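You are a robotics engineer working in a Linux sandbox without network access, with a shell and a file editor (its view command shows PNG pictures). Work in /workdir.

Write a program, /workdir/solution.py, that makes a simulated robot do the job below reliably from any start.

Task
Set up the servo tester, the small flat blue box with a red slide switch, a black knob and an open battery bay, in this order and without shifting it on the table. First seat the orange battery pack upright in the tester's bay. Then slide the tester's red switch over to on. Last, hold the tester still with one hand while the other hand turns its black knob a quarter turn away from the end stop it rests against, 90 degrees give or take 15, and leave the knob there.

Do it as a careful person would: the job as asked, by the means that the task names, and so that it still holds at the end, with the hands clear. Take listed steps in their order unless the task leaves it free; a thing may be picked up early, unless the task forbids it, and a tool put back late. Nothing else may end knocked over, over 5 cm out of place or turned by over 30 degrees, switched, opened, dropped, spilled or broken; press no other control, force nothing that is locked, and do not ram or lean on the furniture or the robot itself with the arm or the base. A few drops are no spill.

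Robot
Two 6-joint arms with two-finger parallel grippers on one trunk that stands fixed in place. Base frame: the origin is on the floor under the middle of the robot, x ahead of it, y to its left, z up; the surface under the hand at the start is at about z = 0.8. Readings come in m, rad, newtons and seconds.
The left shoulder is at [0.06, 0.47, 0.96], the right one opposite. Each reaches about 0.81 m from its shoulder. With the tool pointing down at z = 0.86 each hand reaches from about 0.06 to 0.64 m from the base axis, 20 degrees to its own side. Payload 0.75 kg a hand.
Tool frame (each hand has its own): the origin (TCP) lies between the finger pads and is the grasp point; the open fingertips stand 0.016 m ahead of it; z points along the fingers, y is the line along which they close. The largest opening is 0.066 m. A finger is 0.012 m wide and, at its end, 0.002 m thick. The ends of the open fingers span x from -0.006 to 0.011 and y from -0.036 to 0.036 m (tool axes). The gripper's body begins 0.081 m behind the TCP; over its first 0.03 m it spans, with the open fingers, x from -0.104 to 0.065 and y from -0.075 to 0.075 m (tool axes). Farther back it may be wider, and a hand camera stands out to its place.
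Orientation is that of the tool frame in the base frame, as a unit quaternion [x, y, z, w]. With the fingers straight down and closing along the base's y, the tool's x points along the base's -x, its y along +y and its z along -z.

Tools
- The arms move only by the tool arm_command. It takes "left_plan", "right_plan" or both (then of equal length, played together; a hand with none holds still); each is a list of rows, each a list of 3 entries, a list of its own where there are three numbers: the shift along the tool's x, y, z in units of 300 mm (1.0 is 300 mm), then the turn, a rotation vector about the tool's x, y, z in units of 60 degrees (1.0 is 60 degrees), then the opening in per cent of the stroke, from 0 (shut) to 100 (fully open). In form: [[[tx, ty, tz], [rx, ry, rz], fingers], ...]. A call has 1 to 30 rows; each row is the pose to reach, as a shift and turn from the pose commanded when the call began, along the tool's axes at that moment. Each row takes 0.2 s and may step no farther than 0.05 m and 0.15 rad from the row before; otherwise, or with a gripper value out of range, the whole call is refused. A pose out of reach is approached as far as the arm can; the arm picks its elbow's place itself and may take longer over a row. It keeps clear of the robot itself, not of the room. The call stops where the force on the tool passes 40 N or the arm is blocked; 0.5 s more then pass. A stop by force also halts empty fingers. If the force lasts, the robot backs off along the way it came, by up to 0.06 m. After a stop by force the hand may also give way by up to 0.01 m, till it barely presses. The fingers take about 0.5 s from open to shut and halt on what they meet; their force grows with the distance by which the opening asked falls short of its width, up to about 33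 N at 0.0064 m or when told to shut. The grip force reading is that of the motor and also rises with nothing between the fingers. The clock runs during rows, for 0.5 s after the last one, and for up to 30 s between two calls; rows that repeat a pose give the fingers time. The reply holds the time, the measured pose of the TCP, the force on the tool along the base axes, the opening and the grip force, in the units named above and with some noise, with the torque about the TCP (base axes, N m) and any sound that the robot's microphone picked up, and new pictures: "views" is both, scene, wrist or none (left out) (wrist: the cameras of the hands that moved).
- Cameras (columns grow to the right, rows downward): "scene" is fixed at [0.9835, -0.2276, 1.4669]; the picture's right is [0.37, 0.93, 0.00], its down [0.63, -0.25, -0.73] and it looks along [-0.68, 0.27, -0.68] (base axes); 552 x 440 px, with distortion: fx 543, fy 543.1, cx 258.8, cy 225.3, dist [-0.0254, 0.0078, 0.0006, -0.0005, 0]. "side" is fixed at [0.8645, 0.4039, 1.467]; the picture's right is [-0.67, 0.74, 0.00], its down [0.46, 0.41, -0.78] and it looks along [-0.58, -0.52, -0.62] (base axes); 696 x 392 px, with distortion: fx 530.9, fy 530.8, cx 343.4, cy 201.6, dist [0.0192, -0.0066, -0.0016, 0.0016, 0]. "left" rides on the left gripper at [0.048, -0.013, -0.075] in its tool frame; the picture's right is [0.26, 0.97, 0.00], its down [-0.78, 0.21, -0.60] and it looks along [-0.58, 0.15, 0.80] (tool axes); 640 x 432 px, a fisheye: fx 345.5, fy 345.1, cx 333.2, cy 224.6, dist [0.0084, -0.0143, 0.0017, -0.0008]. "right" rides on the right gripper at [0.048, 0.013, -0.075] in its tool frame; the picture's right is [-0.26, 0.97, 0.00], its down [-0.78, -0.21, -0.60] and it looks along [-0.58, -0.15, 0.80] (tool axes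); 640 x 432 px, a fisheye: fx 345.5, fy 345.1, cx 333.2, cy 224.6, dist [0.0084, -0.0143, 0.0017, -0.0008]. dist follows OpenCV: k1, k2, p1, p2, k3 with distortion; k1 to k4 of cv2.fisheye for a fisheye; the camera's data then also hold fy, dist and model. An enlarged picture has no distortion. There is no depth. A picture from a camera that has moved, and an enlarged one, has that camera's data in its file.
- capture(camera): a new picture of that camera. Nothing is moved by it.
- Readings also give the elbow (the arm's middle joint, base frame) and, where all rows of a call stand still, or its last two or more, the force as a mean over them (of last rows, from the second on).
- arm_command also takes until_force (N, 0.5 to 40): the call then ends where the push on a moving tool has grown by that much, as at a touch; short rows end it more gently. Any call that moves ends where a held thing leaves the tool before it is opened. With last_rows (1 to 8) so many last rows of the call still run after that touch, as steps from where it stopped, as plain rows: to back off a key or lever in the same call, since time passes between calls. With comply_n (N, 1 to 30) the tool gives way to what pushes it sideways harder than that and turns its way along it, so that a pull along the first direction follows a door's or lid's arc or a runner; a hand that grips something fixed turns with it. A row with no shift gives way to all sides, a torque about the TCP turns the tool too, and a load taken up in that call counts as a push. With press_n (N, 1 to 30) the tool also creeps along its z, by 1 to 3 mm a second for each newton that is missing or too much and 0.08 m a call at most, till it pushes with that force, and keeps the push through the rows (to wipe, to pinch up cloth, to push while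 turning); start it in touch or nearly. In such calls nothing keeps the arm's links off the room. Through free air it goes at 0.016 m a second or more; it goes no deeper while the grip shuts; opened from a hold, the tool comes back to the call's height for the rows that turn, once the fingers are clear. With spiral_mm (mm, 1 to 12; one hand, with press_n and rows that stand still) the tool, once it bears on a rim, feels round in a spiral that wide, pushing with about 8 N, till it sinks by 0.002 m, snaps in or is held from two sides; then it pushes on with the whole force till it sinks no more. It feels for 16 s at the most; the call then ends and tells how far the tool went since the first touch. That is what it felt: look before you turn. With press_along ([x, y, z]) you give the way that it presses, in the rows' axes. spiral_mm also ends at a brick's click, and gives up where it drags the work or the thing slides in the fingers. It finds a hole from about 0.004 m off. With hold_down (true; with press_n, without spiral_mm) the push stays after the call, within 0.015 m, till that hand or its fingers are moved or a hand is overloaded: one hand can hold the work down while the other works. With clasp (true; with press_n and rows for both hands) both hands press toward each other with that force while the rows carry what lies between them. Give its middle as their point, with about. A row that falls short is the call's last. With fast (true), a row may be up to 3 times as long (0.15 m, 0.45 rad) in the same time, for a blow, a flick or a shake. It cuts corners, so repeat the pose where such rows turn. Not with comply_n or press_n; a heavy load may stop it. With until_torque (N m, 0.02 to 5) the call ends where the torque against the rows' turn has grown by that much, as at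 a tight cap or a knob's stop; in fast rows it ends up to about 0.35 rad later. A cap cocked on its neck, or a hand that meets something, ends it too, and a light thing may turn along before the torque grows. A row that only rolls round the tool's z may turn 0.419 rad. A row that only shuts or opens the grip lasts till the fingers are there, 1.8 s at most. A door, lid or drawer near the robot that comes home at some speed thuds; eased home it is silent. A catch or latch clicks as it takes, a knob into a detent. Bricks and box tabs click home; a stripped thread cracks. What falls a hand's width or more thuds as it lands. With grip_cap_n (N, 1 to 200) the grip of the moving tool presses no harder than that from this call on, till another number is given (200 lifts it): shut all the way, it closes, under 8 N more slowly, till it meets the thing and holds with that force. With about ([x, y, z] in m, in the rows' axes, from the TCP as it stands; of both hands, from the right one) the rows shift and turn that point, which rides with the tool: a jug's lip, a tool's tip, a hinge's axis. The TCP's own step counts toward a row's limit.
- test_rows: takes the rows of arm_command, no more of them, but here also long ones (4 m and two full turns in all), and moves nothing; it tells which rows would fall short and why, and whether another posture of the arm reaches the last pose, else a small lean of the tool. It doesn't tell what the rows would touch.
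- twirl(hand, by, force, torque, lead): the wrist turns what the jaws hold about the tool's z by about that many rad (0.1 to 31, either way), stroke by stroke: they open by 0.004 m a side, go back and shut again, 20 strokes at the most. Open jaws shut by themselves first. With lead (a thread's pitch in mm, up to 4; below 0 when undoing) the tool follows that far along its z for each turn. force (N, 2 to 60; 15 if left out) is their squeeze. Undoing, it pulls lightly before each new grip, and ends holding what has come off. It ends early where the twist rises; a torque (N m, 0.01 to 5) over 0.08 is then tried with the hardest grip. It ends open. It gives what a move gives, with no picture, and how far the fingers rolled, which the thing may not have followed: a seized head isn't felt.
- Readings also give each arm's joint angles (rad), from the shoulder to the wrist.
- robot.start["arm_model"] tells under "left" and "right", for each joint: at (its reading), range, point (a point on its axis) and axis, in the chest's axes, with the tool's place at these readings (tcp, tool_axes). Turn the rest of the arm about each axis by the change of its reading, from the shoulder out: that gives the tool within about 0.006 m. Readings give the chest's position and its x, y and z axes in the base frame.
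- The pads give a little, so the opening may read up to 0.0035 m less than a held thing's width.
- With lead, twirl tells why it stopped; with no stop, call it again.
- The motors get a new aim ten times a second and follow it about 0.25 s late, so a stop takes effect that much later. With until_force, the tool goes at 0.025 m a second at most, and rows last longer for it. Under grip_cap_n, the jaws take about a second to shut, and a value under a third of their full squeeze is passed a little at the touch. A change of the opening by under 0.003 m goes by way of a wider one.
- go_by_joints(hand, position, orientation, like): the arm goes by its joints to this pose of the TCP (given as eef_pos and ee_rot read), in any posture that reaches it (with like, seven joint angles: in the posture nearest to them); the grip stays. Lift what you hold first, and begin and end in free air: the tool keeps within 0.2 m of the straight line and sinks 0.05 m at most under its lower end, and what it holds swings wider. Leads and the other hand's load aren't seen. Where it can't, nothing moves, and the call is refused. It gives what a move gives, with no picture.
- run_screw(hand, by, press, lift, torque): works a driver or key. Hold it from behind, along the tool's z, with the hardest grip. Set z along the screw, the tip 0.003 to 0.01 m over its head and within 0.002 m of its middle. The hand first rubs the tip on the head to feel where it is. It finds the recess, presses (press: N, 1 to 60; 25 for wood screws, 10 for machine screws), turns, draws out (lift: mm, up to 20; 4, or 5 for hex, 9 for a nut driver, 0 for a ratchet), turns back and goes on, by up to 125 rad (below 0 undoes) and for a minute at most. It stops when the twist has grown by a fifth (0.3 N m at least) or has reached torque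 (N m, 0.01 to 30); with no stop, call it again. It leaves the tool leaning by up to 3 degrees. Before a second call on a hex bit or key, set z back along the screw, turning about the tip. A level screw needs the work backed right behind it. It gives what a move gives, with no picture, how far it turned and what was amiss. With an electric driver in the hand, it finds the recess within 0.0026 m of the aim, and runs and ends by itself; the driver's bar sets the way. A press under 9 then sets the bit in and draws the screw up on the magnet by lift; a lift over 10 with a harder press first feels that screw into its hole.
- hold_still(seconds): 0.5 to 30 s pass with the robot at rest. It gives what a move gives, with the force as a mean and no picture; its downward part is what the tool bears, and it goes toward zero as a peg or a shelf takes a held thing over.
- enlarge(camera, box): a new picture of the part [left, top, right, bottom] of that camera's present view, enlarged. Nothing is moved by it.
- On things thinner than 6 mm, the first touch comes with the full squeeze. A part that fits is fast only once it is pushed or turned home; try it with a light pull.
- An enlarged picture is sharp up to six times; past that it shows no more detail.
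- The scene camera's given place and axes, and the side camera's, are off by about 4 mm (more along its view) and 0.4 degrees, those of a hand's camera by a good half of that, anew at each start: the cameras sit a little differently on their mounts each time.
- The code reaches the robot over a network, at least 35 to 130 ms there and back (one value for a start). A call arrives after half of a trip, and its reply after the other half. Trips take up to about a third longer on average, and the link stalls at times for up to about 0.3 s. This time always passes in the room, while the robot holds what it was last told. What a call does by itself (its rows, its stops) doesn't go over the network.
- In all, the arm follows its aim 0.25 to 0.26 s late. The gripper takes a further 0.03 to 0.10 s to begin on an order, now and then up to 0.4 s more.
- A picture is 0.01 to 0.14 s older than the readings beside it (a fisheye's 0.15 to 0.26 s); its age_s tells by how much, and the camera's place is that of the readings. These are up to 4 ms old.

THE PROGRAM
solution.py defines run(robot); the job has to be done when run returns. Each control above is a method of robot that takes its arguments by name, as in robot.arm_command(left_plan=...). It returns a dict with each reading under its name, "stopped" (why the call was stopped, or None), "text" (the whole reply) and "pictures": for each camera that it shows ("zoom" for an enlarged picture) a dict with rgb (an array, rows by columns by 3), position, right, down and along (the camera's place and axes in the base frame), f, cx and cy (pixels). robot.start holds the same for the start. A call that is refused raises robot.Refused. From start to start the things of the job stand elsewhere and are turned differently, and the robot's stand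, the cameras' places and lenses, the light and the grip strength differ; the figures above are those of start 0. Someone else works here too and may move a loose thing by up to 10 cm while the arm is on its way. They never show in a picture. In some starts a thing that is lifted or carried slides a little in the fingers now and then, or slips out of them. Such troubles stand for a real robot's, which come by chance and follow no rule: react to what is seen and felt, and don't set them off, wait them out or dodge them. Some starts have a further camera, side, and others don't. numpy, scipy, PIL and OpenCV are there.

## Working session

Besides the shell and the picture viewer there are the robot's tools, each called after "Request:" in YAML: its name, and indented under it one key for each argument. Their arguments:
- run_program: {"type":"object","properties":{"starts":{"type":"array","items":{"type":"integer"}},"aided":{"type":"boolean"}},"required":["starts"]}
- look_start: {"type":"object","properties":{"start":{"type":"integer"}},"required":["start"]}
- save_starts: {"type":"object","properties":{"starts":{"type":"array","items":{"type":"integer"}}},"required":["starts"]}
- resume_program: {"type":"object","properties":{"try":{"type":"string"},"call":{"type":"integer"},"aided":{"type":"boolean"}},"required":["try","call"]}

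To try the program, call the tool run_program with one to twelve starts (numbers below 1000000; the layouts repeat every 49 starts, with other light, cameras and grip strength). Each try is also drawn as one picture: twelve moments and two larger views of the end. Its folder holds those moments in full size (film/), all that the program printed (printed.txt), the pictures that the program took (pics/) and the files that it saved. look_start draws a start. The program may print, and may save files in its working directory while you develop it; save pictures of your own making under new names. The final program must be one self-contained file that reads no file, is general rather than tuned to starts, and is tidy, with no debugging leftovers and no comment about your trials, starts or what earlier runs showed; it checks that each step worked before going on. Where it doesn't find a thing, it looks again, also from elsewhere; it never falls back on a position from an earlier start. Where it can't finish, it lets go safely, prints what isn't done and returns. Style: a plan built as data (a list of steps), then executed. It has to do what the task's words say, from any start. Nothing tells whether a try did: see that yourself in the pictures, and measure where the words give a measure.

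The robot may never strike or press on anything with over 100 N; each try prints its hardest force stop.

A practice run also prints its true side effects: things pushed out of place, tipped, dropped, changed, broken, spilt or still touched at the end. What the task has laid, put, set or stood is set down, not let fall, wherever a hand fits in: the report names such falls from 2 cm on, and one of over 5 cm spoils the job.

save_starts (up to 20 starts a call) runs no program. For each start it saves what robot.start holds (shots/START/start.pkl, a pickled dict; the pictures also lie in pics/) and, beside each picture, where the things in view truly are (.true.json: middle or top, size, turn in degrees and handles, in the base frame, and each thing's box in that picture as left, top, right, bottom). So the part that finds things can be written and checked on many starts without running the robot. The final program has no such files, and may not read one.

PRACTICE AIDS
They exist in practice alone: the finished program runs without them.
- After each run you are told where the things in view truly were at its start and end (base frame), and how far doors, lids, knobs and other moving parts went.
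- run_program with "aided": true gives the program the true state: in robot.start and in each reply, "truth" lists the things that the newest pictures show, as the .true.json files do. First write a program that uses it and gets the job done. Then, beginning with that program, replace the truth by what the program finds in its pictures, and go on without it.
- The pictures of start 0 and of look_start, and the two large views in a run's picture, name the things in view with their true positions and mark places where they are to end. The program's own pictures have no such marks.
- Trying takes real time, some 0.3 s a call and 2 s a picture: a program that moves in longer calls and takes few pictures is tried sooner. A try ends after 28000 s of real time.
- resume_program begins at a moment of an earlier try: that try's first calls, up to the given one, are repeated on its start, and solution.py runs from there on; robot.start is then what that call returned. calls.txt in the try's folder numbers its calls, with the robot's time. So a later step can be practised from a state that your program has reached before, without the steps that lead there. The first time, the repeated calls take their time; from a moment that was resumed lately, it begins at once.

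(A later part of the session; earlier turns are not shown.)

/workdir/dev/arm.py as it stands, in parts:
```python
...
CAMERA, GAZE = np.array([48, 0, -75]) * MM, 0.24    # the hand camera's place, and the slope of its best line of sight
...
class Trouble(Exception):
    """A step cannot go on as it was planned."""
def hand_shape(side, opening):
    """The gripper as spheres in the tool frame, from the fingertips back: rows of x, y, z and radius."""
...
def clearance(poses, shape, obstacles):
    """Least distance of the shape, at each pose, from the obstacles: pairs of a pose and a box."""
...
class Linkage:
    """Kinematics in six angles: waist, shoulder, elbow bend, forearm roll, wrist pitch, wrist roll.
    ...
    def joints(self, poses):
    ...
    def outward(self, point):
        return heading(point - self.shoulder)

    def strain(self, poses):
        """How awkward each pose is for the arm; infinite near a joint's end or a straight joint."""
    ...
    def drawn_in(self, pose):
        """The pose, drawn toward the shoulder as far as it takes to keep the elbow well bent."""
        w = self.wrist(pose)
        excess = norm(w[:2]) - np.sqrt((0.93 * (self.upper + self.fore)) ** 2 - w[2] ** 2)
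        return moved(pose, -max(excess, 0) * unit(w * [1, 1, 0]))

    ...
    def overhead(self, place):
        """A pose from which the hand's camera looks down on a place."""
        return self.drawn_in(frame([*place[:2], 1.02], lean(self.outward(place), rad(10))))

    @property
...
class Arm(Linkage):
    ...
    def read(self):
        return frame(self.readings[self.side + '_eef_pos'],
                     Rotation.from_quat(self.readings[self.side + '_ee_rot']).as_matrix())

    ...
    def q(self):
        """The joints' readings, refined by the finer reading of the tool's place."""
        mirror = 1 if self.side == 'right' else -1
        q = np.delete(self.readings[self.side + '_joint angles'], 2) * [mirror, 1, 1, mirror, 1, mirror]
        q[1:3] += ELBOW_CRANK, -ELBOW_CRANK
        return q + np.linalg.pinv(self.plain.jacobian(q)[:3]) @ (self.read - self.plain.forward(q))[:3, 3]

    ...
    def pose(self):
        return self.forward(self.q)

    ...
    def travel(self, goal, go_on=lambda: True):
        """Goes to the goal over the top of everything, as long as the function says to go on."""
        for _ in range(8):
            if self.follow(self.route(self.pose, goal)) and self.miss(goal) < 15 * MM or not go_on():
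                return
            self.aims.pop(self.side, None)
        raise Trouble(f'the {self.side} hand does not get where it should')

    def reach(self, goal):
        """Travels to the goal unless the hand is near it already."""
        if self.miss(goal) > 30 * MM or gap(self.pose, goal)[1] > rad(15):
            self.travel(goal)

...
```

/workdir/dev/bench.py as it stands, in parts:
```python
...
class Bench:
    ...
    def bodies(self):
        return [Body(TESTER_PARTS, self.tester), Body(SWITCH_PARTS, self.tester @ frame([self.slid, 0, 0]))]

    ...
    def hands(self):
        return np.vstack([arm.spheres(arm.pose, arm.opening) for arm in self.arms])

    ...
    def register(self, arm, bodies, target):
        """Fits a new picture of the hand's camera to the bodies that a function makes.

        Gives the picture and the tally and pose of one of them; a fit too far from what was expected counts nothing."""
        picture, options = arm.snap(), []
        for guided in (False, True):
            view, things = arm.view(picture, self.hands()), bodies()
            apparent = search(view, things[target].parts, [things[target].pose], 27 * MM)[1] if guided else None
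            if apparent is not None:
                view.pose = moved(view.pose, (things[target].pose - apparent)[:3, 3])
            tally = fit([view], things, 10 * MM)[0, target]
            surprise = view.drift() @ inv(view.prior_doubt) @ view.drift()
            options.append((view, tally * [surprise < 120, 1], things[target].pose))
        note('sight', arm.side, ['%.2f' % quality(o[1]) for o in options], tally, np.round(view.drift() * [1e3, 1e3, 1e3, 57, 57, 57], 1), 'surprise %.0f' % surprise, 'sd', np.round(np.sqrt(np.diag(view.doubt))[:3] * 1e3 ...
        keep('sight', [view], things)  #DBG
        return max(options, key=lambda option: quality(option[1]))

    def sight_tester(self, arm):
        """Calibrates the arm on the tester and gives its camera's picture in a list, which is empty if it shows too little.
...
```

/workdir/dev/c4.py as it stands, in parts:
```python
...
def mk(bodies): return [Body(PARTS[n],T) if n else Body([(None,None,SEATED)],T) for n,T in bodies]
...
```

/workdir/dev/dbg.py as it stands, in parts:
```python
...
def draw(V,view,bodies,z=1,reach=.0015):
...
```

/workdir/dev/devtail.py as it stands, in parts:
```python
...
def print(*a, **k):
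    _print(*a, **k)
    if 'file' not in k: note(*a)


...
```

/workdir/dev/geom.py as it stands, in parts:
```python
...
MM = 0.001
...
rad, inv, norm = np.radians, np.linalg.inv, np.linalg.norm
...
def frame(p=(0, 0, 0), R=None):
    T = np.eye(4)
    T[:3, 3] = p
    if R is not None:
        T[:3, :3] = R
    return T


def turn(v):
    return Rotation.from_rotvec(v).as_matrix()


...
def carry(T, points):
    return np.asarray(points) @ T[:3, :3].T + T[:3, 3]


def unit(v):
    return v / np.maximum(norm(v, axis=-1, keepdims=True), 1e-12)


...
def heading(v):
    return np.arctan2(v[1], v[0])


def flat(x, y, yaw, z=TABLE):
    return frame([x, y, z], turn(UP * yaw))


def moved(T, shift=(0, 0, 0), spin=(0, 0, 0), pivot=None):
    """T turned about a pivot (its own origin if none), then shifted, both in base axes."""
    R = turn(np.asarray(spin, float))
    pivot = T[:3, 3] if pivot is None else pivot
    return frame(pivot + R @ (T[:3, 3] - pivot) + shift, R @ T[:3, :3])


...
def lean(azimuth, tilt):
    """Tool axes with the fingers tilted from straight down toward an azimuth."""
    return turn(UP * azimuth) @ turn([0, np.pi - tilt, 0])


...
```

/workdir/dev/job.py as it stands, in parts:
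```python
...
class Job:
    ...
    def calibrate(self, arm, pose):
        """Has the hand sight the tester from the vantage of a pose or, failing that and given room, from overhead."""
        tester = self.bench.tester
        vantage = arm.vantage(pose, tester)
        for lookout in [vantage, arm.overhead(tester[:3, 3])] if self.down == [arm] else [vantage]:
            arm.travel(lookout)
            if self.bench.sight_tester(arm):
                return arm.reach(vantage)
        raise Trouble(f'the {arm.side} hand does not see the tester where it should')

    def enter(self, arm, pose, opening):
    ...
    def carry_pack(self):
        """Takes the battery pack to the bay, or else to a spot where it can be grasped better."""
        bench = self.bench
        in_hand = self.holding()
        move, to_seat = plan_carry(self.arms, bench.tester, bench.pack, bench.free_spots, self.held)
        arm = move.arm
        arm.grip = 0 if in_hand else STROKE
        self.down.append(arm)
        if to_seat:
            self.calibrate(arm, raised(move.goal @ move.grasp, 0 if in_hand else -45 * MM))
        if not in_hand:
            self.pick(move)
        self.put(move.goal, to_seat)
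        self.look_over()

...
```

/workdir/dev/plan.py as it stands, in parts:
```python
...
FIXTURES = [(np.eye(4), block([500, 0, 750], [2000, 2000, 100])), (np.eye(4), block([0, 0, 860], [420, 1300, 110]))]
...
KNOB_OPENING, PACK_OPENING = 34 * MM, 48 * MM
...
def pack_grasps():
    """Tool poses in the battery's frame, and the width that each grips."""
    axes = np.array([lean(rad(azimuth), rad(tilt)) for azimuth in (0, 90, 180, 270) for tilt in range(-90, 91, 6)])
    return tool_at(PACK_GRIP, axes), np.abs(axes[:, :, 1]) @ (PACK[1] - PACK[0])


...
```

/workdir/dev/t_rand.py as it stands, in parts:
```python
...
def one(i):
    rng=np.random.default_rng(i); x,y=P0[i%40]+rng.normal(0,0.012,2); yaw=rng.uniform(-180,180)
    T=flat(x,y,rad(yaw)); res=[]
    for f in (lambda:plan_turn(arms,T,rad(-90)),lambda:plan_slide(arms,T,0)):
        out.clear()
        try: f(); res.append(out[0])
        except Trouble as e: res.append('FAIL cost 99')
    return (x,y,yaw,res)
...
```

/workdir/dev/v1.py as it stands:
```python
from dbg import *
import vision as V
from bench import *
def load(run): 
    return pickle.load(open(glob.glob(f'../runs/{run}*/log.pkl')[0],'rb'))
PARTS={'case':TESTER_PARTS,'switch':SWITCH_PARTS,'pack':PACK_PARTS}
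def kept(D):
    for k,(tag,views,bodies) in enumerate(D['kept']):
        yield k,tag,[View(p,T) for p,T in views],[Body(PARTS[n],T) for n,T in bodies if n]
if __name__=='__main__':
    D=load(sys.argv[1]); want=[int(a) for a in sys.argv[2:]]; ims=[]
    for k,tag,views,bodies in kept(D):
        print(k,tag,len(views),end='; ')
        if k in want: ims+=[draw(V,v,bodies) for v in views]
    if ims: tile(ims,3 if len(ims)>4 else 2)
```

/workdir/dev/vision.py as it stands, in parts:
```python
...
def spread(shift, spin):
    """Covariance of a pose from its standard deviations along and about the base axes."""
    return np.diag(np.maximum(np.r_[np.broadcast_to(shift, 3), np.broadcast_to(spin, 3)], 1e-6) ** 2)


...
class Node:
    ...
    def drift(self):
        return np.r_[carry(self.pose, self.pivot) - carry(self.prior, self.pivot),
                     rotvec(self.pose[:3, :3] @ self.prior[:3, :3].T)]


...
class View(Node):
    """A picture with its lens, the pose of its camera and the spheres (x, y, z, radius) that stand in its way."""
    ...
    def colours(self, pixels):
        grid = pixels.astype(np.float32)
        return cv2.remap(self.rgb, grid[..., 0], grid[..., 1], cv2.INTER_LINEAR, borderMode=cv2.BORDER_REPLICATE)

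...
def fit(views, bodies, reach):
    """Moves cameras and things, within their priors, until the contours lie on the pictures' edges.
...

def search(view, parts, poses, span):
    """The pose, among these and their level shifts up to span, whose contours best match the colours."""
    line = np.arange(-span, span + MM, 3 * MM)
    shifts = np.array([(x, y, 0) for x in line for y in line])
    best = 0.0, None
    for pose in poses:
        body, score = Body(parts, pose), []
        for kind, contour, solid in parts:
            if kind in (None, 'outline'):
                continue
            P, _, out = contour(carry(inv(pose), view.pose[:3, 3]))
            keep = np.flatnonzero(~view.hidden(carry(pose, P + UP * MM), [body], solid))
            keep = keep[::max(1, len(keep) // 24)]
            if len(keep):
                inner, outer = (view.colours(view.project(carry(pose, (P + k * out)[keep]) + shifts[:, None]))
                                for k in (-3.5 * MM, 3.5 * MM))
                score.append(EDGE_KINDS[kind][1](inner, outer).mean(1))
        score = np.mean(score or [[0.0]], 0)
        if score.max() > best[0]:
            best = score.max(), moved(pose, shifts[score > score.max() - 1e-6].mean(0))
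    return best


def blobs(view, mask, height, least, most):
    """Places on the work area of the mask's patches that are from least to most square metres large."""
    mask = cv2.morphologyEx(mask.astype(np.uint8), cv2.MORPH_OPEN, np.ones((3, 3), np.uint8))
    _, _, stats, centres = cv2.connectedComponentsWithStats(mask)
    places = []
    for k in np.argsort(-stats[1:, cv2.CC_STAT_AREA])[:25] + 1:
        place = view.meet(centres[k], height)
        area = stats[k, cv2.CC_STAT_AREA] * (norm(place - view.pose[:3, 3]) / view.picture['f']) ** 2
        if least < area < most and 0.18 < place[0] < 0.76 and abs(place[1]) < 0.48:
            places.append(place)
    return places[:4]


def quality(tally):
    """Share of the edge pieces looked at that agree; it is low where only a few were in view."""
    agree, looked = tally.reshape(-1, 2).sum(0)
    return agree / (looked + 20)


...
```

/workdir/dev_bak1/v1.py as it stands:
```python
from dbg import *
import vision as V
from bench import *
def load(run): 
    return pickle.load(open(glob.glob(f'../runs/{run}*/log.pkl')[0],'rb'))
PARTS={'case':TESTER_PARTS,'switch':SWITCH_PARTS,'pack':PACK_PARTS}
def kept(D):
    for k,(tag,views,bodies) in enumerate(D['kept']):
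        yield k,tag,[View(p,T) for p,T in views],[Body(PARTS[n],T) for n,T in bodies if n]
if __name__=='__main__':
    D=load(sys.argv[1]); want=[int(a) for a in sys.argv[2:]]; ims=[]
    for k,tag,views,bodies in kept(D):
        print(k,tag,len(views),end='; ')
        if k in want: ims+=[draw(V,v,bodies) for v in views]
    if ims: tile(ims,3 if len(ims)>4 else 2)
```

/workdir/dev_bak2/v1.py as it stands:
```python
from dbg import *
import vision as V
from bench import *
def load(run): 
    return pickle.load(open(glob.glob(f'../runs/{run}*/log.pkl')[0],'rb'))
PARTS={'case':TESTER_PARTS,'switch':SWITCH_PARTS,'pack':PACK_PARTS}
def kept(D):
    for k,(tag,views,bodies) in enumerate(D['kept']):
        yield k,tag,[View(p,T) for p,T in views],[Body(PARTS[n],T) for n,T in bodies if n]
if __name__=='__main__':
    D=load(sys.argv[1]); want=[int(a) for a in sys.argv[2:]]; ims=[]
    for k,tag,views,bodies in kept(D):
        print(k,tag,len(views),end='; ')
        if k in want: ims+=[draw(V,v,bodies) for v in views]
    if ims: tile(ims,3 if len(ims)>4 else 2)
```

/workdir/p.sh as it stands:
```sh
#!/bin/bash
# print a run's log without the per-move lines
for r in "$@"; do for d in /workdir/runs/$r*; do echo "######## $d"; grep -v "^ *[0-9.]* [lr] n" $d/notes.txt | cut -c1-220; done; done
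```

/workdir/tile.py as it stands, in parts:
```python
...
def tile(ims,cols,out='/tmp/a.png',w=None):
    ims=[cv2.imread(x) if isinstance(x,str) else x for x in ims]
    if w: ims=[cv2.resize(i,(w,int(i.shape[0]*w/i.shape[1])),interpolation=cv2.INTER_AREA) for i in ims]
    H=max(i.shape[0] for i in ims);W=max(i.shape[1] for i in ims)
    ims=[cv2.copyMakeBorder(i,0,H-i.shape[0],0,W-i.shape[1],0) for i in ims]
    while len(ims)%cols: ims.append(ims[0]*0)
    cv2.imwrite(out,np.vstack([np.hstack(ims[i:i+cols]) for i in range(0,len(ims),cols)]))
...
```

View /tmp/a.png

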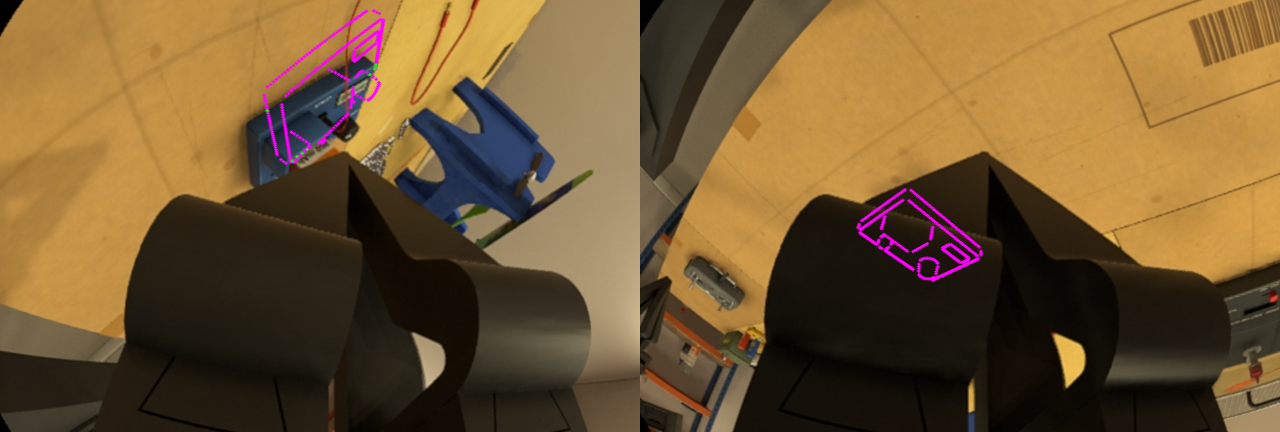

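```bash
cd /workdir; rm -rf dev_bak3; cp -r dev dev_bak3; cd dev; python3 - <<'E'
import re
s=open('vision.py').read()
s=s.replace('''def search(view, parts, poses, span):
    """The pose, among these and their level shifts up to span, whose contours best match the colours."""
    line = np.arange(-span, span + MM, 3 * MM)
    shifts = np.array([(x, y, 0) for x in line for y in line])
''','''def search(view, parts, poses, span, axes=np.eye(3)):
    """The pose, among these and their shifts up to span along two axes, whose contours best match the colours."""
    line = np.arange(-span, span + MM, 3 * MM)
    shifts = np.array([(x, y, 0) for x in line for y in line]) @ axes.T
''')
open('vision.py','w').write(s)
s=open('bench.py').read()
s=s.replace('''        for guided in (False, True):
            view, things = arm.view(picture, self.hands()), bodies()
            apparent = search(view, things[target].parts, [things[target].pose], 27 * MM)[1] if guided else None
            if apparent is not None:
                view.pose = moved(view.pose, (things[target].pose - apparent)[:3, 3])
''','''        for guided in (False, True):
            view, things = arm.view(picture, self.hands()), bodies()
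            if guided:
                aim_at(view, things[target])
''')
open('bench.py','w').write(s)
s=open('vision.py').read()
s=s.replace('''def blobs(view, mask''','''def aim_at(view, body):
    """Turns a camera of uncertain aim by up to about ten degrees, so that the body lies where the picture shows it."""
    sight = body.pose[:3, 3] - view.pose[:3, 3]
    _, apparent = search(view, body.parts, [body.pose], 0.19 * norm(sight), lean(heading(sight), np.arccos(-unit(sight)[2])))
    if apparent is not None:
        view.pose = moved(view.pose, spin=np.cross(unit(apparent[:3, 3] - view.pose[:3, 3]), unit(sight)))


def blobs(view, mask''')
open('vision.py','w').write(s)
E
cat c3.py c4.py c6.py dbg.py
```

```text
from v1 import *
import os
# cache the kept fits of the recent runs
out=[]
for d in sorted(glob.glob('../runs/02[134]*')):
    D=pickle.load(open(d+'/log.pkl','rb'))
    n={}
    for k,(tag,views,bodies) in enumerate(D['kept']):
        n[tag]=n.get(tag,0)+1
        if tag=='review' and n[tag]>2 or tag=='track' and n[tag]>3: continue
        out.append((d[-13:].split('start')[-1],k,tag,[({a:(cv2.imencode('.png',b)[1] if a=='rgb' else b) for a,b in p.items()},T) for p,T in views],bodies))
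    print(d,len(out))
pickle.dump(out,open('/tmp/kept.pkl','wb'))
from v1 import *
K=pickle.load(open('/tmp/kept.pkl','rb'))
def pic(p): return dict(p,rgb=cv2.imdecode(p['rgb'],1))
def entries(tags):
    for s,k,tag,views,bodies in K:
        if tag in tags: yield s,k,tag,[(pic(p),T) for p,T in views],bodies
def mk(bodies): return [Body(PARTS[n],T) if n else Body([(None,None,SEATED)],T) for n,T in bodies]
if __name__=='__main__':
    import vision
    E=[e for e in entries(['sight']) if e[4][-1][0]!='pack']
    base=dict(vision.EDGE_KINDS)
    def runit():
        R=[]
        for s,k,tag,views,bodies in E:
            v=View(views[0][0],views[0][1],spread(3*MM,rad(1)))
            t=fit([v],mk(bodies),4*MM)[0,0]
            R.append((t[0],t[1],*v.drift()*[1e3,1e3,1e3,57,57,57]))
        return np.array(R)
    A=runit()
    for name,kind in dict(grey=((-1.,0,1.),lambda a,b:(a[...,2]>0.85*a[...,0])&is_table(b))).items():
        vision.EDGE_KINDS['case']=kind
        B=runit()
        print(name,len(A),np.percentile(A[:,0],[0,2,10,50]),np.percentile(B[:,0],[0,2,10,50]),'drift',np.abs(A[:,2:]).mean(0),np.abs(B[:,2:]).mean(0))
        for i in np.argsort(A[:,0])[:14]: print(E[i][:2],A[i,:2],B[i])
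from c4 import *
import time
rng=np.random.default_rng(0)
E=list(entries(['track']))
def one(views,bodies,start,parts,reach):
    vs=[View(views[0][0],views[0][1],spread(1*MM,rad(.4)))]+[View(*v) for v in views[1:]]
    pack=Body(parts,start,spread(4*MM,rad(6)))
    t=fit(vs,[pack]+mk(bodies[1:]),reach)
    return quality(t[:,0]),pack.pose
res=[]
for s,k,tag,views,bodies in E[int(sys.argv[1])::2]:
    if len(views)<3: continue
    T0=bodies[0][1]
    q0,T=one(views,bodies,T0,PACK_PARTS,2.5*MM)
    qb,_=one(views,bodies,T0,PACK_PARTS[:1],2.5*MM)
    cam=views[0][1]; y=cam[:3,0]; y=T[:3,np.abs(y@T[:3,:2]).argmax()]
    piv=carry(T,PACK_GRIP)
    S=moved(T,UP*rng.uniform(0,8)*MM+rng.normal(0,1.5*MM,3),y*rng.uniform(-.2,.2),piv)
    err=lambda P:norm(carry(P,-UP*.036)-carry(T,-UP*.036))*1e3
    a=one(views,bodies,S,PACK_PARTS[:1],10*MM); b=one(views,bodies,S,PACK_PARTS,10*MM)
    t0=time.time()
    c=max((one(views,bodies,moved(S,-UP*sag,y*sw,piv),PACK_PARTS,4*MM) for sw in (0,-.15,.15) for sag in (0,6*MM)),key=lambda o:o[0])
    print(s,k,'q %.2f box %.2f d %.1f | old %.2f %.1f | label %.2f %.1f | multi %.2f %.1f  t%.1f'%(q0,qb,err(T0),a[0],err(a[1]),b[0],err(b[1]),c[0],err(c[1]),time.time()-t0),flush=True)
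import sys,pickle,json,glob
sys.path.insert(0,'/workdir')
from tile import tile
import numpy as np,cv2
np.set_printoptions(linewidth=200,suppress=True,precision=2)
def draw(V,view,bodies,z=1,reach=.0015):
    im=cv2.resize(view.picture['rgb'][:,:,::-1],None,fx=z,fy=z,interpolation=cv2.INTER_CUBIC).copy()
    for b in bodies:
        for kind,contour,solid in b.parts:
            if kind is None: continue
            P=contour(V.carry(V.inv(b.pose),view.pose[:3,3]))[0]
            w=V.carry(b.pose,P); w=w[~view.hidden(w+V.UP*.0003,bodies,solid)]
            for p in view.project(w):
                if abs(p).max()<3000: cv2.circle(im,tuple(np.round(((p+.5)*z-.5)*16).astype(int).tolist()),16,(255,0,255),-1,cv2.LINE_AA,4)
        for p in V.find_edges(view,b,bodies,reach)[0][:,5:]:
            cv2.circle(im,tuple(np.round(((p+.5)*z-.5)*16).astype(int).tolist()),16,(0,255,0),-1,cv2.LINE_AA,4)
    return im
def rectify(V,view,T,z,box=(-70,70,-50,50),s=6):
    x,y=np.meshgrid(np.arange(box[0],box[1],1/s),np.arange(box[3],box[2],-1/s))
    px=view.project(V.carry(T,np.stack([x,y,0*x+z],-1)*.001))
    im=view.colours(px)[:,:,::-1].astype(np.uint8).copy()
    for k in range(box[0],box[1],10): cv2.line(im,((k-box[0])*s,0),((k-box[0])*s,2000),(0,255,0) if k else (0,0,255),1)
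    for k in range(box[2],box[3],10): cv2.line(im,(0,(box[3]-k)*s),(2000,(box[3]-k)*s),(0,255,0) if k else (0,0,255),1)
    return im
```

```bash
cd /workdir/dev; cat > c8.py <<'E'
from c4 import *
import time
rng=np.random.default_rng(0)
def attempt(p,T,bodies,target,mode,blinds):
    v=View(p,T,spread(12*MM,rad(2)),blinds=blinds); things=mk(bodies)
    if mode==1:
        a=search(v,things[target].parts,[things[target].pose],27*MM)[1]
        if a is not None: v.pose=moved(v.pose,(things[target].pose-a)[:3,3])
    if mode==2: aim_at(v,things[target])
    t=fit([v],things,10*MM)[0,target]
    return quality(t),v
if sys.argv[1]=='one':
    D=load('026_start2026')
    for k in (18,21,24,27):
        tag,views,bodies=D['kept'][k]; p,T=views[0]; B=D['blinds'][k][0]; B=np.c_[carry(T,B[:,:3]),B[:,3]]
        for m in (0,1,2):
            t0=time.time(); q,v=attempt(p,T,bodies,0,m,B); print(k,m,'%.2f'%q,v.drift()*[1e3,1e3,1e3,57,57,57],'%.2f s'%(time.time()-t0))
    tile([draw(V,v,mk(bodies))],1)
else:
    res=[]
    for d in sorted(glob.glob('../runs/026*'))[int(sys.argv[1])::2]:
        D=pickle.load(open(d+'/log.pkl','rb'))
        for k,(tag,views,bodies) in enumerate(D['kept']):
            if tag!='sight': continue
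            p,T=views[0]; B=D['blinds'][k][0]; B=np.c_[carry(T,B[:,:3]),B[:,3]]
            target=2 if bodies[-1][0]=='pack' else 0
            q0,v0=attempt(p,T,bodies,target,0,B)
            if q0<.35 or norm(T[:3,3]-bodies[target][1][:3,3])<.17: continue
            M=moved(np.eye(4),rng.normal(0,6*MM,3),unit(rng.normal(size=3))*rad(rng.uniform(3,9)),T[:3,3]-T[:3,2]*.05)
            B2=np.c_[carry(M,B[:,:3]),B[:,3]]
            r=[attempt(p,M@v0.pose,bodies,target,m,B2)[0] for m in (0,1,2)]
            res.append([target,q0]+r)
    res=np.array(res); ok=res[:,2:]>.75*res[:,1:2]
    for t in (0,2):
        o=ok[res[:,0]==t]; print(t,len(o),o.mean(0),(o[:,0]|o[:,1]).mean(),(o[:,0]|o[:,2]).mean(),o.any(1).mean())
E
python3 c8.py one; (python3 c8.py 0 & python3 c8.py 1; wait)
```

```text
18 0 0.03 [-4.49  3.16  1.1  -0.32  0.15  0.29] 0.05 s
18 1 0.09 [ 25.32 -10.94  -9.76  -2.03   3.45   3.61] 0.06 s
18 2 0.61 [ 8.02 12.25 -1.42 -3.25  5.66  7.95] 0.08 s
21 0 0.03 [-2.35  3.28  0.84 -0.24  0.31  0.48] 0.04 s
21 1 0.04 [14.    3.5   2.42 -0.27 -0.23  2.22] 0.05 s
21 2 0.59 [ 7.79 15.17  0.29 -3.04  5.91  8.06] 0.07 s
24 0 0.05 [ 0.94  1.57  0.24 -0.43  0.65  0.62] 0.04 s
24 1 0.11 [ 22.31 -10.67  -9.06  -2.22   3.34   3.41] 0.05 s
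24 2 0.63 [ 6.7  11.51 -1.5  -3.05  5.22  7.5 ] 0.07 s
27 0 0.05 [ 0.26 -0.54 -0.48 -0.17  0.11  0.07] 0.04 s
27 1 0.23 [ 13.27  -2.97 -12.82  -3.39   3.28   5.28] 0.05 s
27 2 0.61 [ 8.46 10.52 -1.6  -2.21  4.39  6.3 ] 0.07 s
0 27 [0.37 0.7  0.96] 0.7037037037037037 0.9629629629629629 0.9629629629629629
2 10 [0.6 0.9 1. ] 0.9 1.0 1.0
0 27 [0.48 0.89 1.  ] 0.8888888888888888 1.0 1.0
2 9 [0.44 1.   1.  ] 1.0 1.0 1.0
```

View /tmp/a.png

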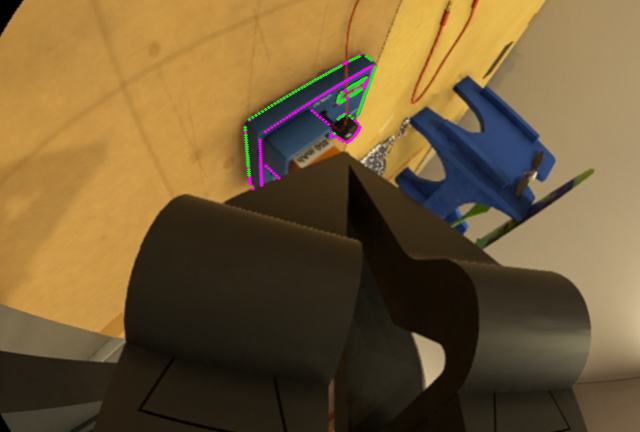

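```bash
cd /workdir/dev; python3 - <<'E'
s=open('arm.py').read()
s=s.replace('''        """A pose from which the hand's camera looks down on a place."""
        return self.drawn_in(frame([*place[:2], 1.02], lean(self.outward(place), rad(10))))
''','''        """A pose from which the hand's camera looks down on a place, tilted as far as it takes for a distant one."""
        for tilt in range(10, 50, 5):
            pose = self.drawn_in(frame([*place[:2], 1.02], lean(self.outward(place), rad(tilt))))
            x, _, z = carry(inv(pose), place) - CAMERA
            if x + GAZE * z > 0:
                break
        return pose
''')
open('arm.py','w').write(s)
s=open('job.py').read()
s=s.replace('''        tester = self.bench.tester
        vantage = arm.vantage(pose, tester)
        for lookout in [vantage, arm.overhead(tester[:3, 3])] if self.down == [arm] else [vantage]:
            arm.travel(lookout)
            if self.bench.sight_tester(arm):
                return arm.reach(vantage)
        raise Trouble(f'the {arm.side} hand does not see the tester where it should')
''','''        bench = self.bench
        vantage = arm.vantage(pose, bench.tester)
        arm.travel(vantage)
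        sights = bench.sight_tester(arm)
        if not sights and self.down == [arm]:
            for lookout in (arm.overhead(bench.tester[:3, 3]), vantage):
                arm.travel(lookout)
                sights += bench.sight_tester(arm)
        if not sights:
            raise Trouble(f'the {arm.side} hand does not see the tester where it should')
''')
open('job.py','w').write(s)
E
cd ..; ./p.sh 026_start2041 | cut -c1-200 | head -70; cat dev/t_plan.py dev/t_rand.py dev/slips.py
```

```text
######## /workdir/runs/026_start2041
== find the tester and the battery pack
tester in scene 0.89 [564.6 -9.4 800.0 | 0.0 0.0 98.3]
tester in side 0.87 [560.7 -11.9 800.0 | -0.0 0.0 98.1]
inspect [[327, 347], [326, 360]] [0.0 -0.0 -0.0 | 0.0 0.0 0.0]
seated? [[0, 62], [0, 47]] [0.0 0.0 0.0 | 0.0 -0.0 0.0]
controls 0.0 [160.2 160. ]
pack in scene 0.65 [329.9 140.4 836.0 | 0.0 -0.0 101.7]
   TRUTH ry pack ([0.326, 0.141, 0.836], -78.0, 0);  switch 0.0;  tester ([0.559, -0.01, 0.822], 98.0, 0); er knob -70.0
== seat the battery pack in the bay
carry cost 3.1 r tilt54 bank -0 bend0.96 lift1.06 > r tilt54 bank -0 bend0.69 lift1.16 width 0.022000000000000006 seat
sight right ['0.79', '0.79'] [182 211] [11.2 -8.5 13.8  3.8  2.5 -1.8] surprise 10 sd [0.7 0.4 0.8] pack [0.0 -0.0 0.0 | 0.0 0.0 0.0]
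sight right ['0.78', '0.80'] [78 78] [-0.2  3.5  2.3  0.5  0.2  0.1] surprise 2 sd [1.9 2.5 0.9] pack [3.0 2.4 -0.0 | -0.0 -0.0 0.8]
sight right ['0.80', '0.80'] [78 78] [0.1 0.4 0.8 0.  0.  0. ] surprise 1 sd [1.8 1.8 0.5] pack [0.3 0.6 -0.0 | -0.0 -0.0 0.1]
sight right ['0.58', '0.58'] [57 78] [ 0.3  0.2  0.5 -0.  -0.   0. ] surprise 0 sd [1.7 1.5 0.6] pack [-0.6 0.4 -0.0 | 0.0 -0.0 0.9]
sight right ['0.79', '0.79'] [77 78] [-0.  -0.   0.2  0.  -0.2  0. ] surprise 0 sd [1.5 1.4 0.5] pack [0.0 -0.0 -0.0 | 0.0 0.0 -0.6]
gripped 0.0212 0.022000000000000006 [0.4 0.4 -1.0 | 0.3 0.1 -0.4]
   TEXT ['stopped in row 10 (right hand): the held thing left the tool; the commanded pose is now the measured one']
   !! right stopped in row 10 (right hand): the held thing left the tool; the commanded pose is now the measured one []
While trying to seat the battery pack in the bay: the battery pack has slipped out of the fingers.
   TRUTH ry pack ([0.326, 0.141, 0.836], -78.0, 0);  switch 0.0;  tester ([0.559, -0.01, 0.822], 98.0, 0); er knob -70.0
== recover
tester in scene 0.89 [562.6 -10.3 800.0 | -0.0 0.0 98.2]
tester in side 0.87 [563.5 -9.7 800.0 | -0.0 0.0 98.2]
inspect [[328, 347], [325, 360]] [0.0 -0.0 -0.0 | 0.0 0.0 0.0]
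seated? [[0, 62], [0, 47]] [-0.0 0.0 0.0 | 0.0 0.0 -0.0]
controls 0.0 [160.3 160.4]
pack in scene 0.64 [328.9 142.5 836.0 | 0.0 -0.0 102.9]
   TRUTH ry pack ([0.325, 0.142, 0.836], -77.0, 0);  switch 0.0;  tester ([0.559, -0.01, 0.822], 98.0, 0); er knob -70.0
== seat the battery pack in the bay
carry cost 3.3 r tilt54 bank  0 bend0.91 lift1.08 > r tilt54 bank  0 bend0.67 lift1.16 width 0.021999999999999995 seat
sight right ['0.09', '0.63'] [105 147] [ 9.  -6.2 16.   3.3  1.9 -2.1] surprise 7 sd [1.1 0.7 0.8] pack [-0.0 -0.0 -0.0 | 0.0 -0.0 0.0]
sight right ['0.70', '0.70'] [67 76] [0.6 1.  0.6 0.1 0.4 0. ] surprise 1 sd [2.1 2.3 0.9] pack [2.7 2.8 -0.0 | -0.0 0.0 0.7]
sight right ['0.75', '0.75'] [67 69] [ 0.7  0.2 -0.6  0.   0.2  0. ] surprise 1 sd [1.9 1.8 0.5] pack [0.0 0.4 0.0 | -0.0 0.0 -0.6]
sight right ['0.74', '0.67'] [45 47] [ 0.2  0.3 -0.7  0.2  0.2  0. ] surprise 1 sd [1.9 1.6 0.2] pack [-0.3 0.3 0.0 | -0.0 0.0 -0.3]
sight right ['0.72', '0.72'] [61 65] [-0.  -0.2  0.1  0.   0.1  0. ] surprise 0 sd [1.6 1.6 0.2] pack [0.5 -0.1 -0.0 | -0.0 0.0 0.3]
gripped 0.0209 0.021999999999999995 [-0.2 1.0 -0.4 | 0.2 -0.2 0.0]
   TEXT ['stopped in row 12 (right hand): the held thing left the tool; the commanded pose is now the measured one']
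   !! right stopped in row 12 (right hand): the held thing left the tool; the commanded pose is now the measured one []
While trying to seat the battery pack in the bay: the battery pack has slipped out of the fingers.
   TRUTH ry pack ([0.325, 0.142, 0.836], -77.0, 0);  switch 0.0;  tester ([0.559, -0.01, 0.822], 98.0, 0); er knob -70.0
== recover
tester in scene 0.89 [562.9 -9.7 800.0 | -0.0 0.0 98.2]
tester in side 0.87 [563.6 -9.4 800.0 | -0.0 0.0 98.2]
inspect [[328, 347], [326, 360]] [0.0 -0.0 -0.0 | 0.0 0.0 0.0]
seated? [[0, 62], [0, 47]] [0.0 0.0 0.0 | -0.0 -0.0 -0.0]
controls 0.0 [160.3 160.3]
pack in scene 0.63 [280.1 142.6 811.0 | 64.2 76.7 76.7]
   TRUTH ry pack ([0.276, 0.142, 0.811], -80.0, 90);  switch 0.0;  tester ([0.559, -0.01, 0.822], 98.0, 0); er knob -70.0
== seat the battery pack in the bay
spots [[0.36, -0.12], [0.36, -0.06], [0.36, 0.0], [0.36, 0.06], [0.36, 0.12], [0.42, -0.12], [0.42, -0.06], [0.42, 0.0], [0.42, 0.06], [0.42, 0.12], [0.48, -0.12], [0.48, 0.12]] [ True  True  True  Tr
While trying to seat the battery pack in the bay: no hand can bring the battery pack from where it is to the bay.
   TRUTH ry pack ([0.276, 0.142, 0.811], -80.0, 90);  switch 0.0;  tester ([0.559, -0.01, 0.822], 98.0, 0); er knob -70.0; contact -0.0
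== recover
tester in scene 0.88 [563.1 -9.3 800.0 | -0.0 0.0 98.2]
tester in side 0.87 [563.7 -9.2 800.0 | -0.0 0.0 98.2]
inspect [[327, 347], [327, 360]] [0.0 -0.0 -0.0 | -0.0 0.0 0.0]
seated? [[0, 62], [0, 47]] [0.0 0.0 -0.0 | -0.0 -0.0 -0.0]
controls 0.0 [160.3 160.3]
pack in scene 0.58 [280.1 142.9 811.0 | 64.2 76.7 76.7]
   TRUTH ry pack ([0.276, 0.142, 0.811], -80.0, 90);  switch 0.0;  tester ([0.559, -0.01, 0.822], 98.0, 0); er knob -70.0
== seat the battery pack in the bay
spots [[0.36, -0.12], [0.36, -0.06], [0.36, 0.0], [0.36, 0.06], [0.36, 0.12], [0.42, -0.12], [0.42, -0.06], [0.42, 0.0], [0.42, 0.06], [0.42, 0.12], [0.48, -0.12], [0.48, 0.12]] [ True  True  True  Tr
While trying to seat the battery pack in the bay: no hand can bring the battery pack from where it is to the bay.
   TRUTH ry pack ([0.276, 0.142, 0.811], -80.0, 90);  switch 0.0;  tester ([0.559, -0.01, 0.822], 98.0, 0); er knob -70.0; contact -0.0
== recover
tester in scene 0.88 [563.3 -9.2 800.0 | -0.0 0.0 98.2]
tester in side 0.87 [563.6 -9.0 800.0 | -0.0 0.0 98.2]
inspect [[327, 347], [327, 360]] [0.0 -0.0 -0.0 | -0.0 0.0 -0.0]
seated? [[0, 62], [0, 48]] [-0.0 0.0 0.0 | 0.0 0.0 0.0]
from dbg import *
from plan import *
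import plan,time
L=json.load(open('../layouts.json')); st=pickle.load(open('../shots/0/start.pkl','rb'))
arms=[Linkage(st,s) for s in('left','right')]
out=[]; plan.note=lambda *a:out.append(' '.join(map(str,a)))
for s in (sys.argv[1:] or L):
    l=L[s]; T=flat(*l['t'][:2],rad(l['t'][2])); t0=time.time(); out.clear()
    for f in(lambda:plan_slide(arms,T,0),lambda:plan_turn(arms,T,rad(-90))):
        try: f()
        except Trouble as e: out.append('FAIL')
    print(s,' | '.join(out),'%.0fs'%(time.time()-t0),flush=True)
from dbg import *
from plan import *
import plan,time
from multiprocessing import Pool
L=json.load(open('../layouts.json')); st=pickle.load(open('../shots/0/start.pkl','rb'))
arms=[Linkage(st,s) for s in('left','right')]
out=[]; plan.note=lambda *a:out.append(' '.join(map(str,a)))
P0=np.array([l['t'][:2] for l in L.values()])
def one(i):
    rng=np.random.default_rng(i); x,y=P0[i%40]+rng.normal(0,0.012,2); yaw=rng.uniform(-180,180)
    T=flat(x,y,rad(yaw)); res=[]
    for f in (lambda:plan_turn(arms,T,rad(-90)),lambda:plan_slide(arms,T,0)):
        out.clear()
        try: f(); res.append(out[0])
        except Trouble as e: res.append('FAIL cost 99')
    return (x,y,yaw,res)
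if __name__=='__main__':
    with Pool(2) as P: R=P.map(one,range(int(sys.argv[1])))
    c=np.array([[float(r.split()[2]) for r in q[3]] for q in R])
    for k in (0,1):
        print([(t,round((c[:,k]>t).mean(),3)) for t in (3,4,5,6,8,50)])
        for i in np.argsort(-c[:,k])[:22 if k==0 else 6]: print('(%.2f %.2f %4.0f)'%R[i][:3],R[i][3][k][:130])
import pickle,sys,glob,numpy as np,re
np.set_printoptions(precision=3,suppress=True,linewidth=200)
for d in sorted(glob.glob('/workdir/runs/*')):
    try:
        if 'left the tool' not in open(d+'/notes.txt').read(): continue
    except Exception: continue
    L=pickle.load(open(d+'/log.pkl','rb'))['log']
    print('##',d)
    for i,(n,kw,r) in enumerate(L):
        if r.get('stopped') and 'left the tool' in r['stopped']:
            side='left' if 'left_plan' in kw else 'right'
            prev=[x for x in L[:i] if side+'_eef_pos' in x[2]][-1][2]
            print(' from',prev[side+'_eef_pos'],'t',prev['clock'],'to',r[side+'_eef_pos'],'t',r['clock'],len(kw[side+'_plan']),r['stopped'][:22], r.get('heard'))
            for _,_,q in L[i:]:
                t=[t for t in q.get('truth',[]) if t['name']=='battery pack'] if q.get('pictures') else []
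                if t: print('   lands',t[0]['centre'],t[0]['yaw'],t[0]['tilt'], 'tester',[ (u['centre'],u['yaw']) for u in q['truth'] if u['name']=='servo tester']); break
```

```bash
cd /workdir/dev; cat > t_lie.py <<'E'
from dbg import *
from plan import *
import plan,time
st=pickle.load(open('../shots/0/start.pkl','rb'))
arms=[Linkage(st,s) for s in('left','right')]
tester=flat(.563,-.009,rad(98))
pack=frame([.2801,.1426,.811],turn(rad(np.array([64.2,76.7,76.7]))))
print(pack)
grasps,widths=pack_grasps()
for arm in arms:
    P=pack@grasps; sh=hand_shape(arm.side,PACK_OPENING)
    s=arm.strain(P); c1=clearance(P,sh,FIXTURES[1:]); c0=clearance(P,sh,FIXTURES[:1]); q=arm.joints(P)
    for i in np.flatnonzero(P[:,2,2]<-.4): print(arm.side,i,'z',P[i,:3,2],'w',widths[i],'strain %.1f base %.0f table %.1f'%(s[i],c1[i]*1e3,c0[i]*1e3),q[i])
L=json.load(open('../layouts.json'))
print(np.array([l['b'] if 'b' in l else list(l.values())[1] for l in L.values()]))
E
python3 t_lie.py
```

```text
[[-0.18  0.    0.98  0.28]
 [ 0.98 -0.    0.18  0.14]
 [ 0.    1.   -0.    0.81]
 [ 0.    0.    0.    1.  ]]
left 31 z [-0.  0. -1.] w 0.03400000000000001 strain 0.1 base -5 table 4.4 [-0.94  0.6   1.67 -0.    0.87  2.03]
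left 32 z [-0.1  -0.02 -0.99] w 0.03400000000000001 strain 0.1 base 6 table 4.1 [-0.89  0.62  1.63 -0.11  0.95  2.14]
left 33 z [-0.2  -0.04 -0.98] w 0.03400000000000001 strain 0.2 base 20 table 3.8 [-0.85  0.66  1.58 -0.21  1.03  2.24]
left 34 z [-0.3  -0.05 -0.95] w 0.034 strain 0.3 base 34 table 3.6 [-0.8   0.7   1.53 -0.29  1.11  2.32]
left 35 z [-0.4  -0.07 -0.91] w 0.034 strain 0.3 base 48 table 3.4 [-0.77  0.74  1.48 -0.36  1.2   2.38]
left 36 z [-0.49 -0.09 -0.87] w 0.034 strain 0.5 base 62 table 3.3 [-0.73  0.79  1.42 -0.42  1.29  2.43]
left 37 z [-0.58 -0.1  -0.81] w 0.034000000000000016 strain 0.6 base 76 table 3.2 [-0.7   0.85  1.36 -0.48  1.39  2.46]
left 38 z [-0.66 -0.12 -0.74] w 0.03400000000000001 strain 0.7 base 78 table 3.3 [-0.67  0.91  1.31 -0.53  1.48  2.49]
left 39 z [-0.73 -0.13 -0.67] w 0.03400000000000001 strain 0.9 base 78 table 3.3 [-0.65  0.97  1.25 -0.58  1.57  2.51]
left 40 z [-0.8  -0.14 -0.59] w 0.03400000000000001 strain 1.1 base 78 table 3.5 [-0.63  1.03  1.19 -0.63  1.66  2.53]
left 41 z [-0.85 -0.15 -0.5 ] w 0.034 strain 1.3 base 78 table -1.3 [-0.61  1.09  1.13 -0.67  1.75  2.53]
left 42 z [-0.9  -0.16 -0.41] w 0.034000000000000016 strain 1.5 base 79 table -12.3 [-0.6   1.16  1.07 -0.72  1.84  2.53]
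left 112 z [-0.9  -0.16 -0.41] w 0.034000000000000016 strain 1.3 base 79 table -31.0 [-0.59  1.18  1.06 -0.72  1.84 -0.61]
left 113 z [-0.85 -0.15 -0.5 ] w 0.03400000000000001 strain 1.1 base 79 table -31.0 [-0.61  1.11  1.11 -0.67  1.76 -0.61]
left 114 z [-0.8  -0.14 -0.59] w 0.034000000000000016 strain 0.9 base 79 table -19.3 [-0.62  1.05  1.17 -0.62  1.67 -0.61]
left 115 z [-0.73 -0.13 -0.67] w 0.03400000000000001 strain 0.7 base 79 table -2.5 [-0.64  0.99  1.23 -0.57  1.57 -0.62]
left 116 z [-0.66 -0.12 -0.74] w 0.034000000000000016 strain 0.6 base 79 table 3.1 [-0.66  0.92  1.29 -0.52  1.48 -0.64]
left 117 z [-0.58 -0.1  -0.81] w 0.034 strain 0.4 base 79 table 3.1 [-0.69  0.87  1.35 -0.47  1.39 -0.67]
left 118 z [-0.49 -0.09 -0.87] w 0.03400000000000001 strain 0.3 base 79 table 3.2 [-0.72  0.81  1.4  -0.42  1.3  -0.71]
left 119 z [-0.4  -0.07 -0.91] w 0.03400000000000001 strain 0.2 base 70 table 3.3 [-0.75  0.76  1.46 -0.36  1.21 -0.76]
left 120 z [-0.3  -0.05 -0.95] w 0.03400000000000001 strain 0.1 base 59 table 3.5 [-0.79  0.71  1.51 -0.29  1.12 -0.82]
left 121 z [-0.2  -0.04 -0.98] w 0.03400000000000001 strain 0.1 base 49 table 3.7 [-0.83  0.67  1.56 -0.21  1.03 -0.89]
left 122 z [-0.1  -0.02 -0.99] w 0.034 strain 0.0 base 38 table 4.0 [-0.88  0.63  1.61 -0.11  0.95 -0.99]
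left 123 z [-0.  0. -1.] w 0.03400000000000001 strain 0.0 base 29 table 4.4 [-0.92  0.6   1.66 -0.    0.88 -1.1 ]
right 31 z [-0.  0. -1.] w 0.03400000000000001 strain inf base -5 table 4.4 [ 1.2   1.48  0.    0.    1.66 -2.12]
right 32 z [-0.1  -0.02 -0.99] w 0.03400000000000001 strain inf base 6 table 4.1 [ 1.17  1.48  0.    0.09  1.72 -2.13]
right 33 z [-0.2  -0.04 -0.98] w 0.03400000000000001 strain inf base 20 table 3.8 [ 1.15  1.49  0.    0.18  1.77 -2.15]
right 34 z [-0.3  -0.05 -0.95] w 0.034 strain inf base 34 table 3.6 [ 1.12  1.5   0.    0.26  1.82 -2.15]
right 35 z [-0.4  -0.07 -0.91] w 0.034 strain inf base 48 table 3.4 [ 1.1   1.51  0.    0.35  1.88 -2.15]
right 36 z [-0.49 -0.09 -0.87] w 0.034 strain inf base 62 table 3.3 [ 1.08  1.52  0.    0.43  1.93 -2.15]
right 37 z [-0.58 -0.1  -0.81] w 0.034000000000000016 strain inf base 76 table 3.2 [ 1.06  1.54  0.    0.52  1.98 -2.14]
right 38 z [-0.66 -0.12 -0.74] w 0.03400000000000001 strain inf base 78 table 3.3 [ 1.04  1.56  0.    0.6   2.03 -2.13]
right 39 z [-0.73 -0.13 -0.67] w 0.03400000000000001 strain inf base 78 table 3.3 [ 1.02  1.58  0.    0.69  2.08 -2.11]
right 40 z [-0.8  -0.14 -0.59] w 0.03400000000000001 strain inf base 78 table 3.5 [ 1.01  1.6   0.    0.78  2.13 -2.09]
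right 41 z [-0.85 -0.15 -0.5 ] w 0.034 strain inf base 78 table -1.3 [ 1.    1.62  0.    0.87  2.17 -2.06]
right 42 z [-0.9  -0.16 -0.41] w 0.034000000000000016 strain inf base 79 table -12.3 [ 0.99  1.65  0.    0.97  2.21 -2.02]
right 112 z [-0.9  -0.16 -0.41] w 0.034000000000000016 strain inf base 79 table -31.0 [0.99 1.66 0.   0.96 2.21 1.11]
right 113 z [-0.85 -0.15 -0.5 ] w 0.03400000000000001 strain inf base 79 table -31.0 [0.99 1.63 0.   0.87 2.17 1.07]
right 114 z [-0.8  -0.14 -0.59] w 0.034000000000000016 strain inf base 79 table -19.3 [1.01 1.61 0.   0.78 2.12 1.05]
right 115 z [-0.73 -0.13 -0.67] w 0.03400000000000001 strain inf base 79 table -2.5 [1.02 1.59 0.   0.69 2.08 1.02]
right 116 z [-0.66 -0.12 -0.74] w 0.034000000000000016 strain inf base 79 table 3.1 [1.03 1.56 0.   0.6  2.03 1.  ]
right 117 z [-0.58 -0.1  -0.81] w 0.034 strain inf base 79 table 3.1 [1.05 1.55 0.   0.51 1.98 0.99]
right 118 z [-0.49 -0.09 -0.87] w 0.03400000000000001 strain inf base 76 table 3.2 [1.07 1.53 0.   0.43 1.93 0.98]
right 119 z [-0.4  -0.07 -0.91] w 0.03400000000000001 strain inf base 65 table 3.3 [1.09 1.51 0.   0.35 1.88 0.98]
right 120 z [-0.3  -0.05 -0.95] w 0.03400000000000001 strain inf base 54 table 3.5 [1.12 1.5  0.   0.26 1.82 0.98]
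right 121 z [-0.2  -0.04 -0.98] w 0.03400000000000001 strain inf base 44 table 3.7 [1.14 1.49 0.   0.18 1.77 0.99]
right 122 z [-0.1  -0.02 -0.99] w 0.034 strain inf base 33 table 4.0 [1.17 1.48 0.   0.09 1.72 1.  ]
right 123 z [-0.  0. -1.] w 0.03400000000000001 strain inf base 24 table 4.4 [1.19 1.48 0.   0.   1.66 1.02]
[[   0.49    0.15  -95.  ]
 [   0.42    0.23  168.  ]
 [   0.39    0.14   98.  ]
 [   0.51    0.09   69.  ]
 [   0.53    0.15 -133.  ]
 [   0.48    0.26  -61.  ]
 [   0.45    0.24  107.  ]
 [   0.46    0.14  125.  ]
 [   0.51    0.17  151.  ]
 [   0.35    0.28  162.  ]
 [   0.42    0.28 -141.  ]
 [   0.52    0.18  -98.  ]
 [   0.39    0.3  -125.  ]
 [   0.49    0.2   169.  ]
 [   0.52    0.26   24.  ]
 [   0.34    0.26  -92.  ]
 [   0.4     0.15  -50.  ]
 [   0.34    0.12  100.  ]
 [   0.42    0.    122.  ]
 [   0.35    0.08  -84.  ]
 [   0.38    0.05  158.  ]
 [   0.36    0.07  -50.  ]
 [   0.58    0.19  -16.  ]
 [   0.44    0.25  -86.  ]
 [   0.39    0.13  172.  ]
 [   0.49    0.14   28.  ]
 [   0.31    0.1  -167.  ]
 [   0.58    0.15  -48.  ]
 [   0.33    0.14  162.  ]
 [   0.31    0.11  -13.  ]
 [   0.42    0.21  149.  ]
 [   0.44    0.19 -103.  ]
 [   0.33    0.14  -78.  ]
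 [   0.56    0.16  141.  ]
 [   0.54    0.12 -162.  ]
 [   0.46    0.21  -90.  ]
 [   0.37    0.1   -56.  ]
 [   0.31    0.08   93.  ]
 [   0.52    0.18 -127.  ]
 [   0.35    0.12  -14.  ]]
```

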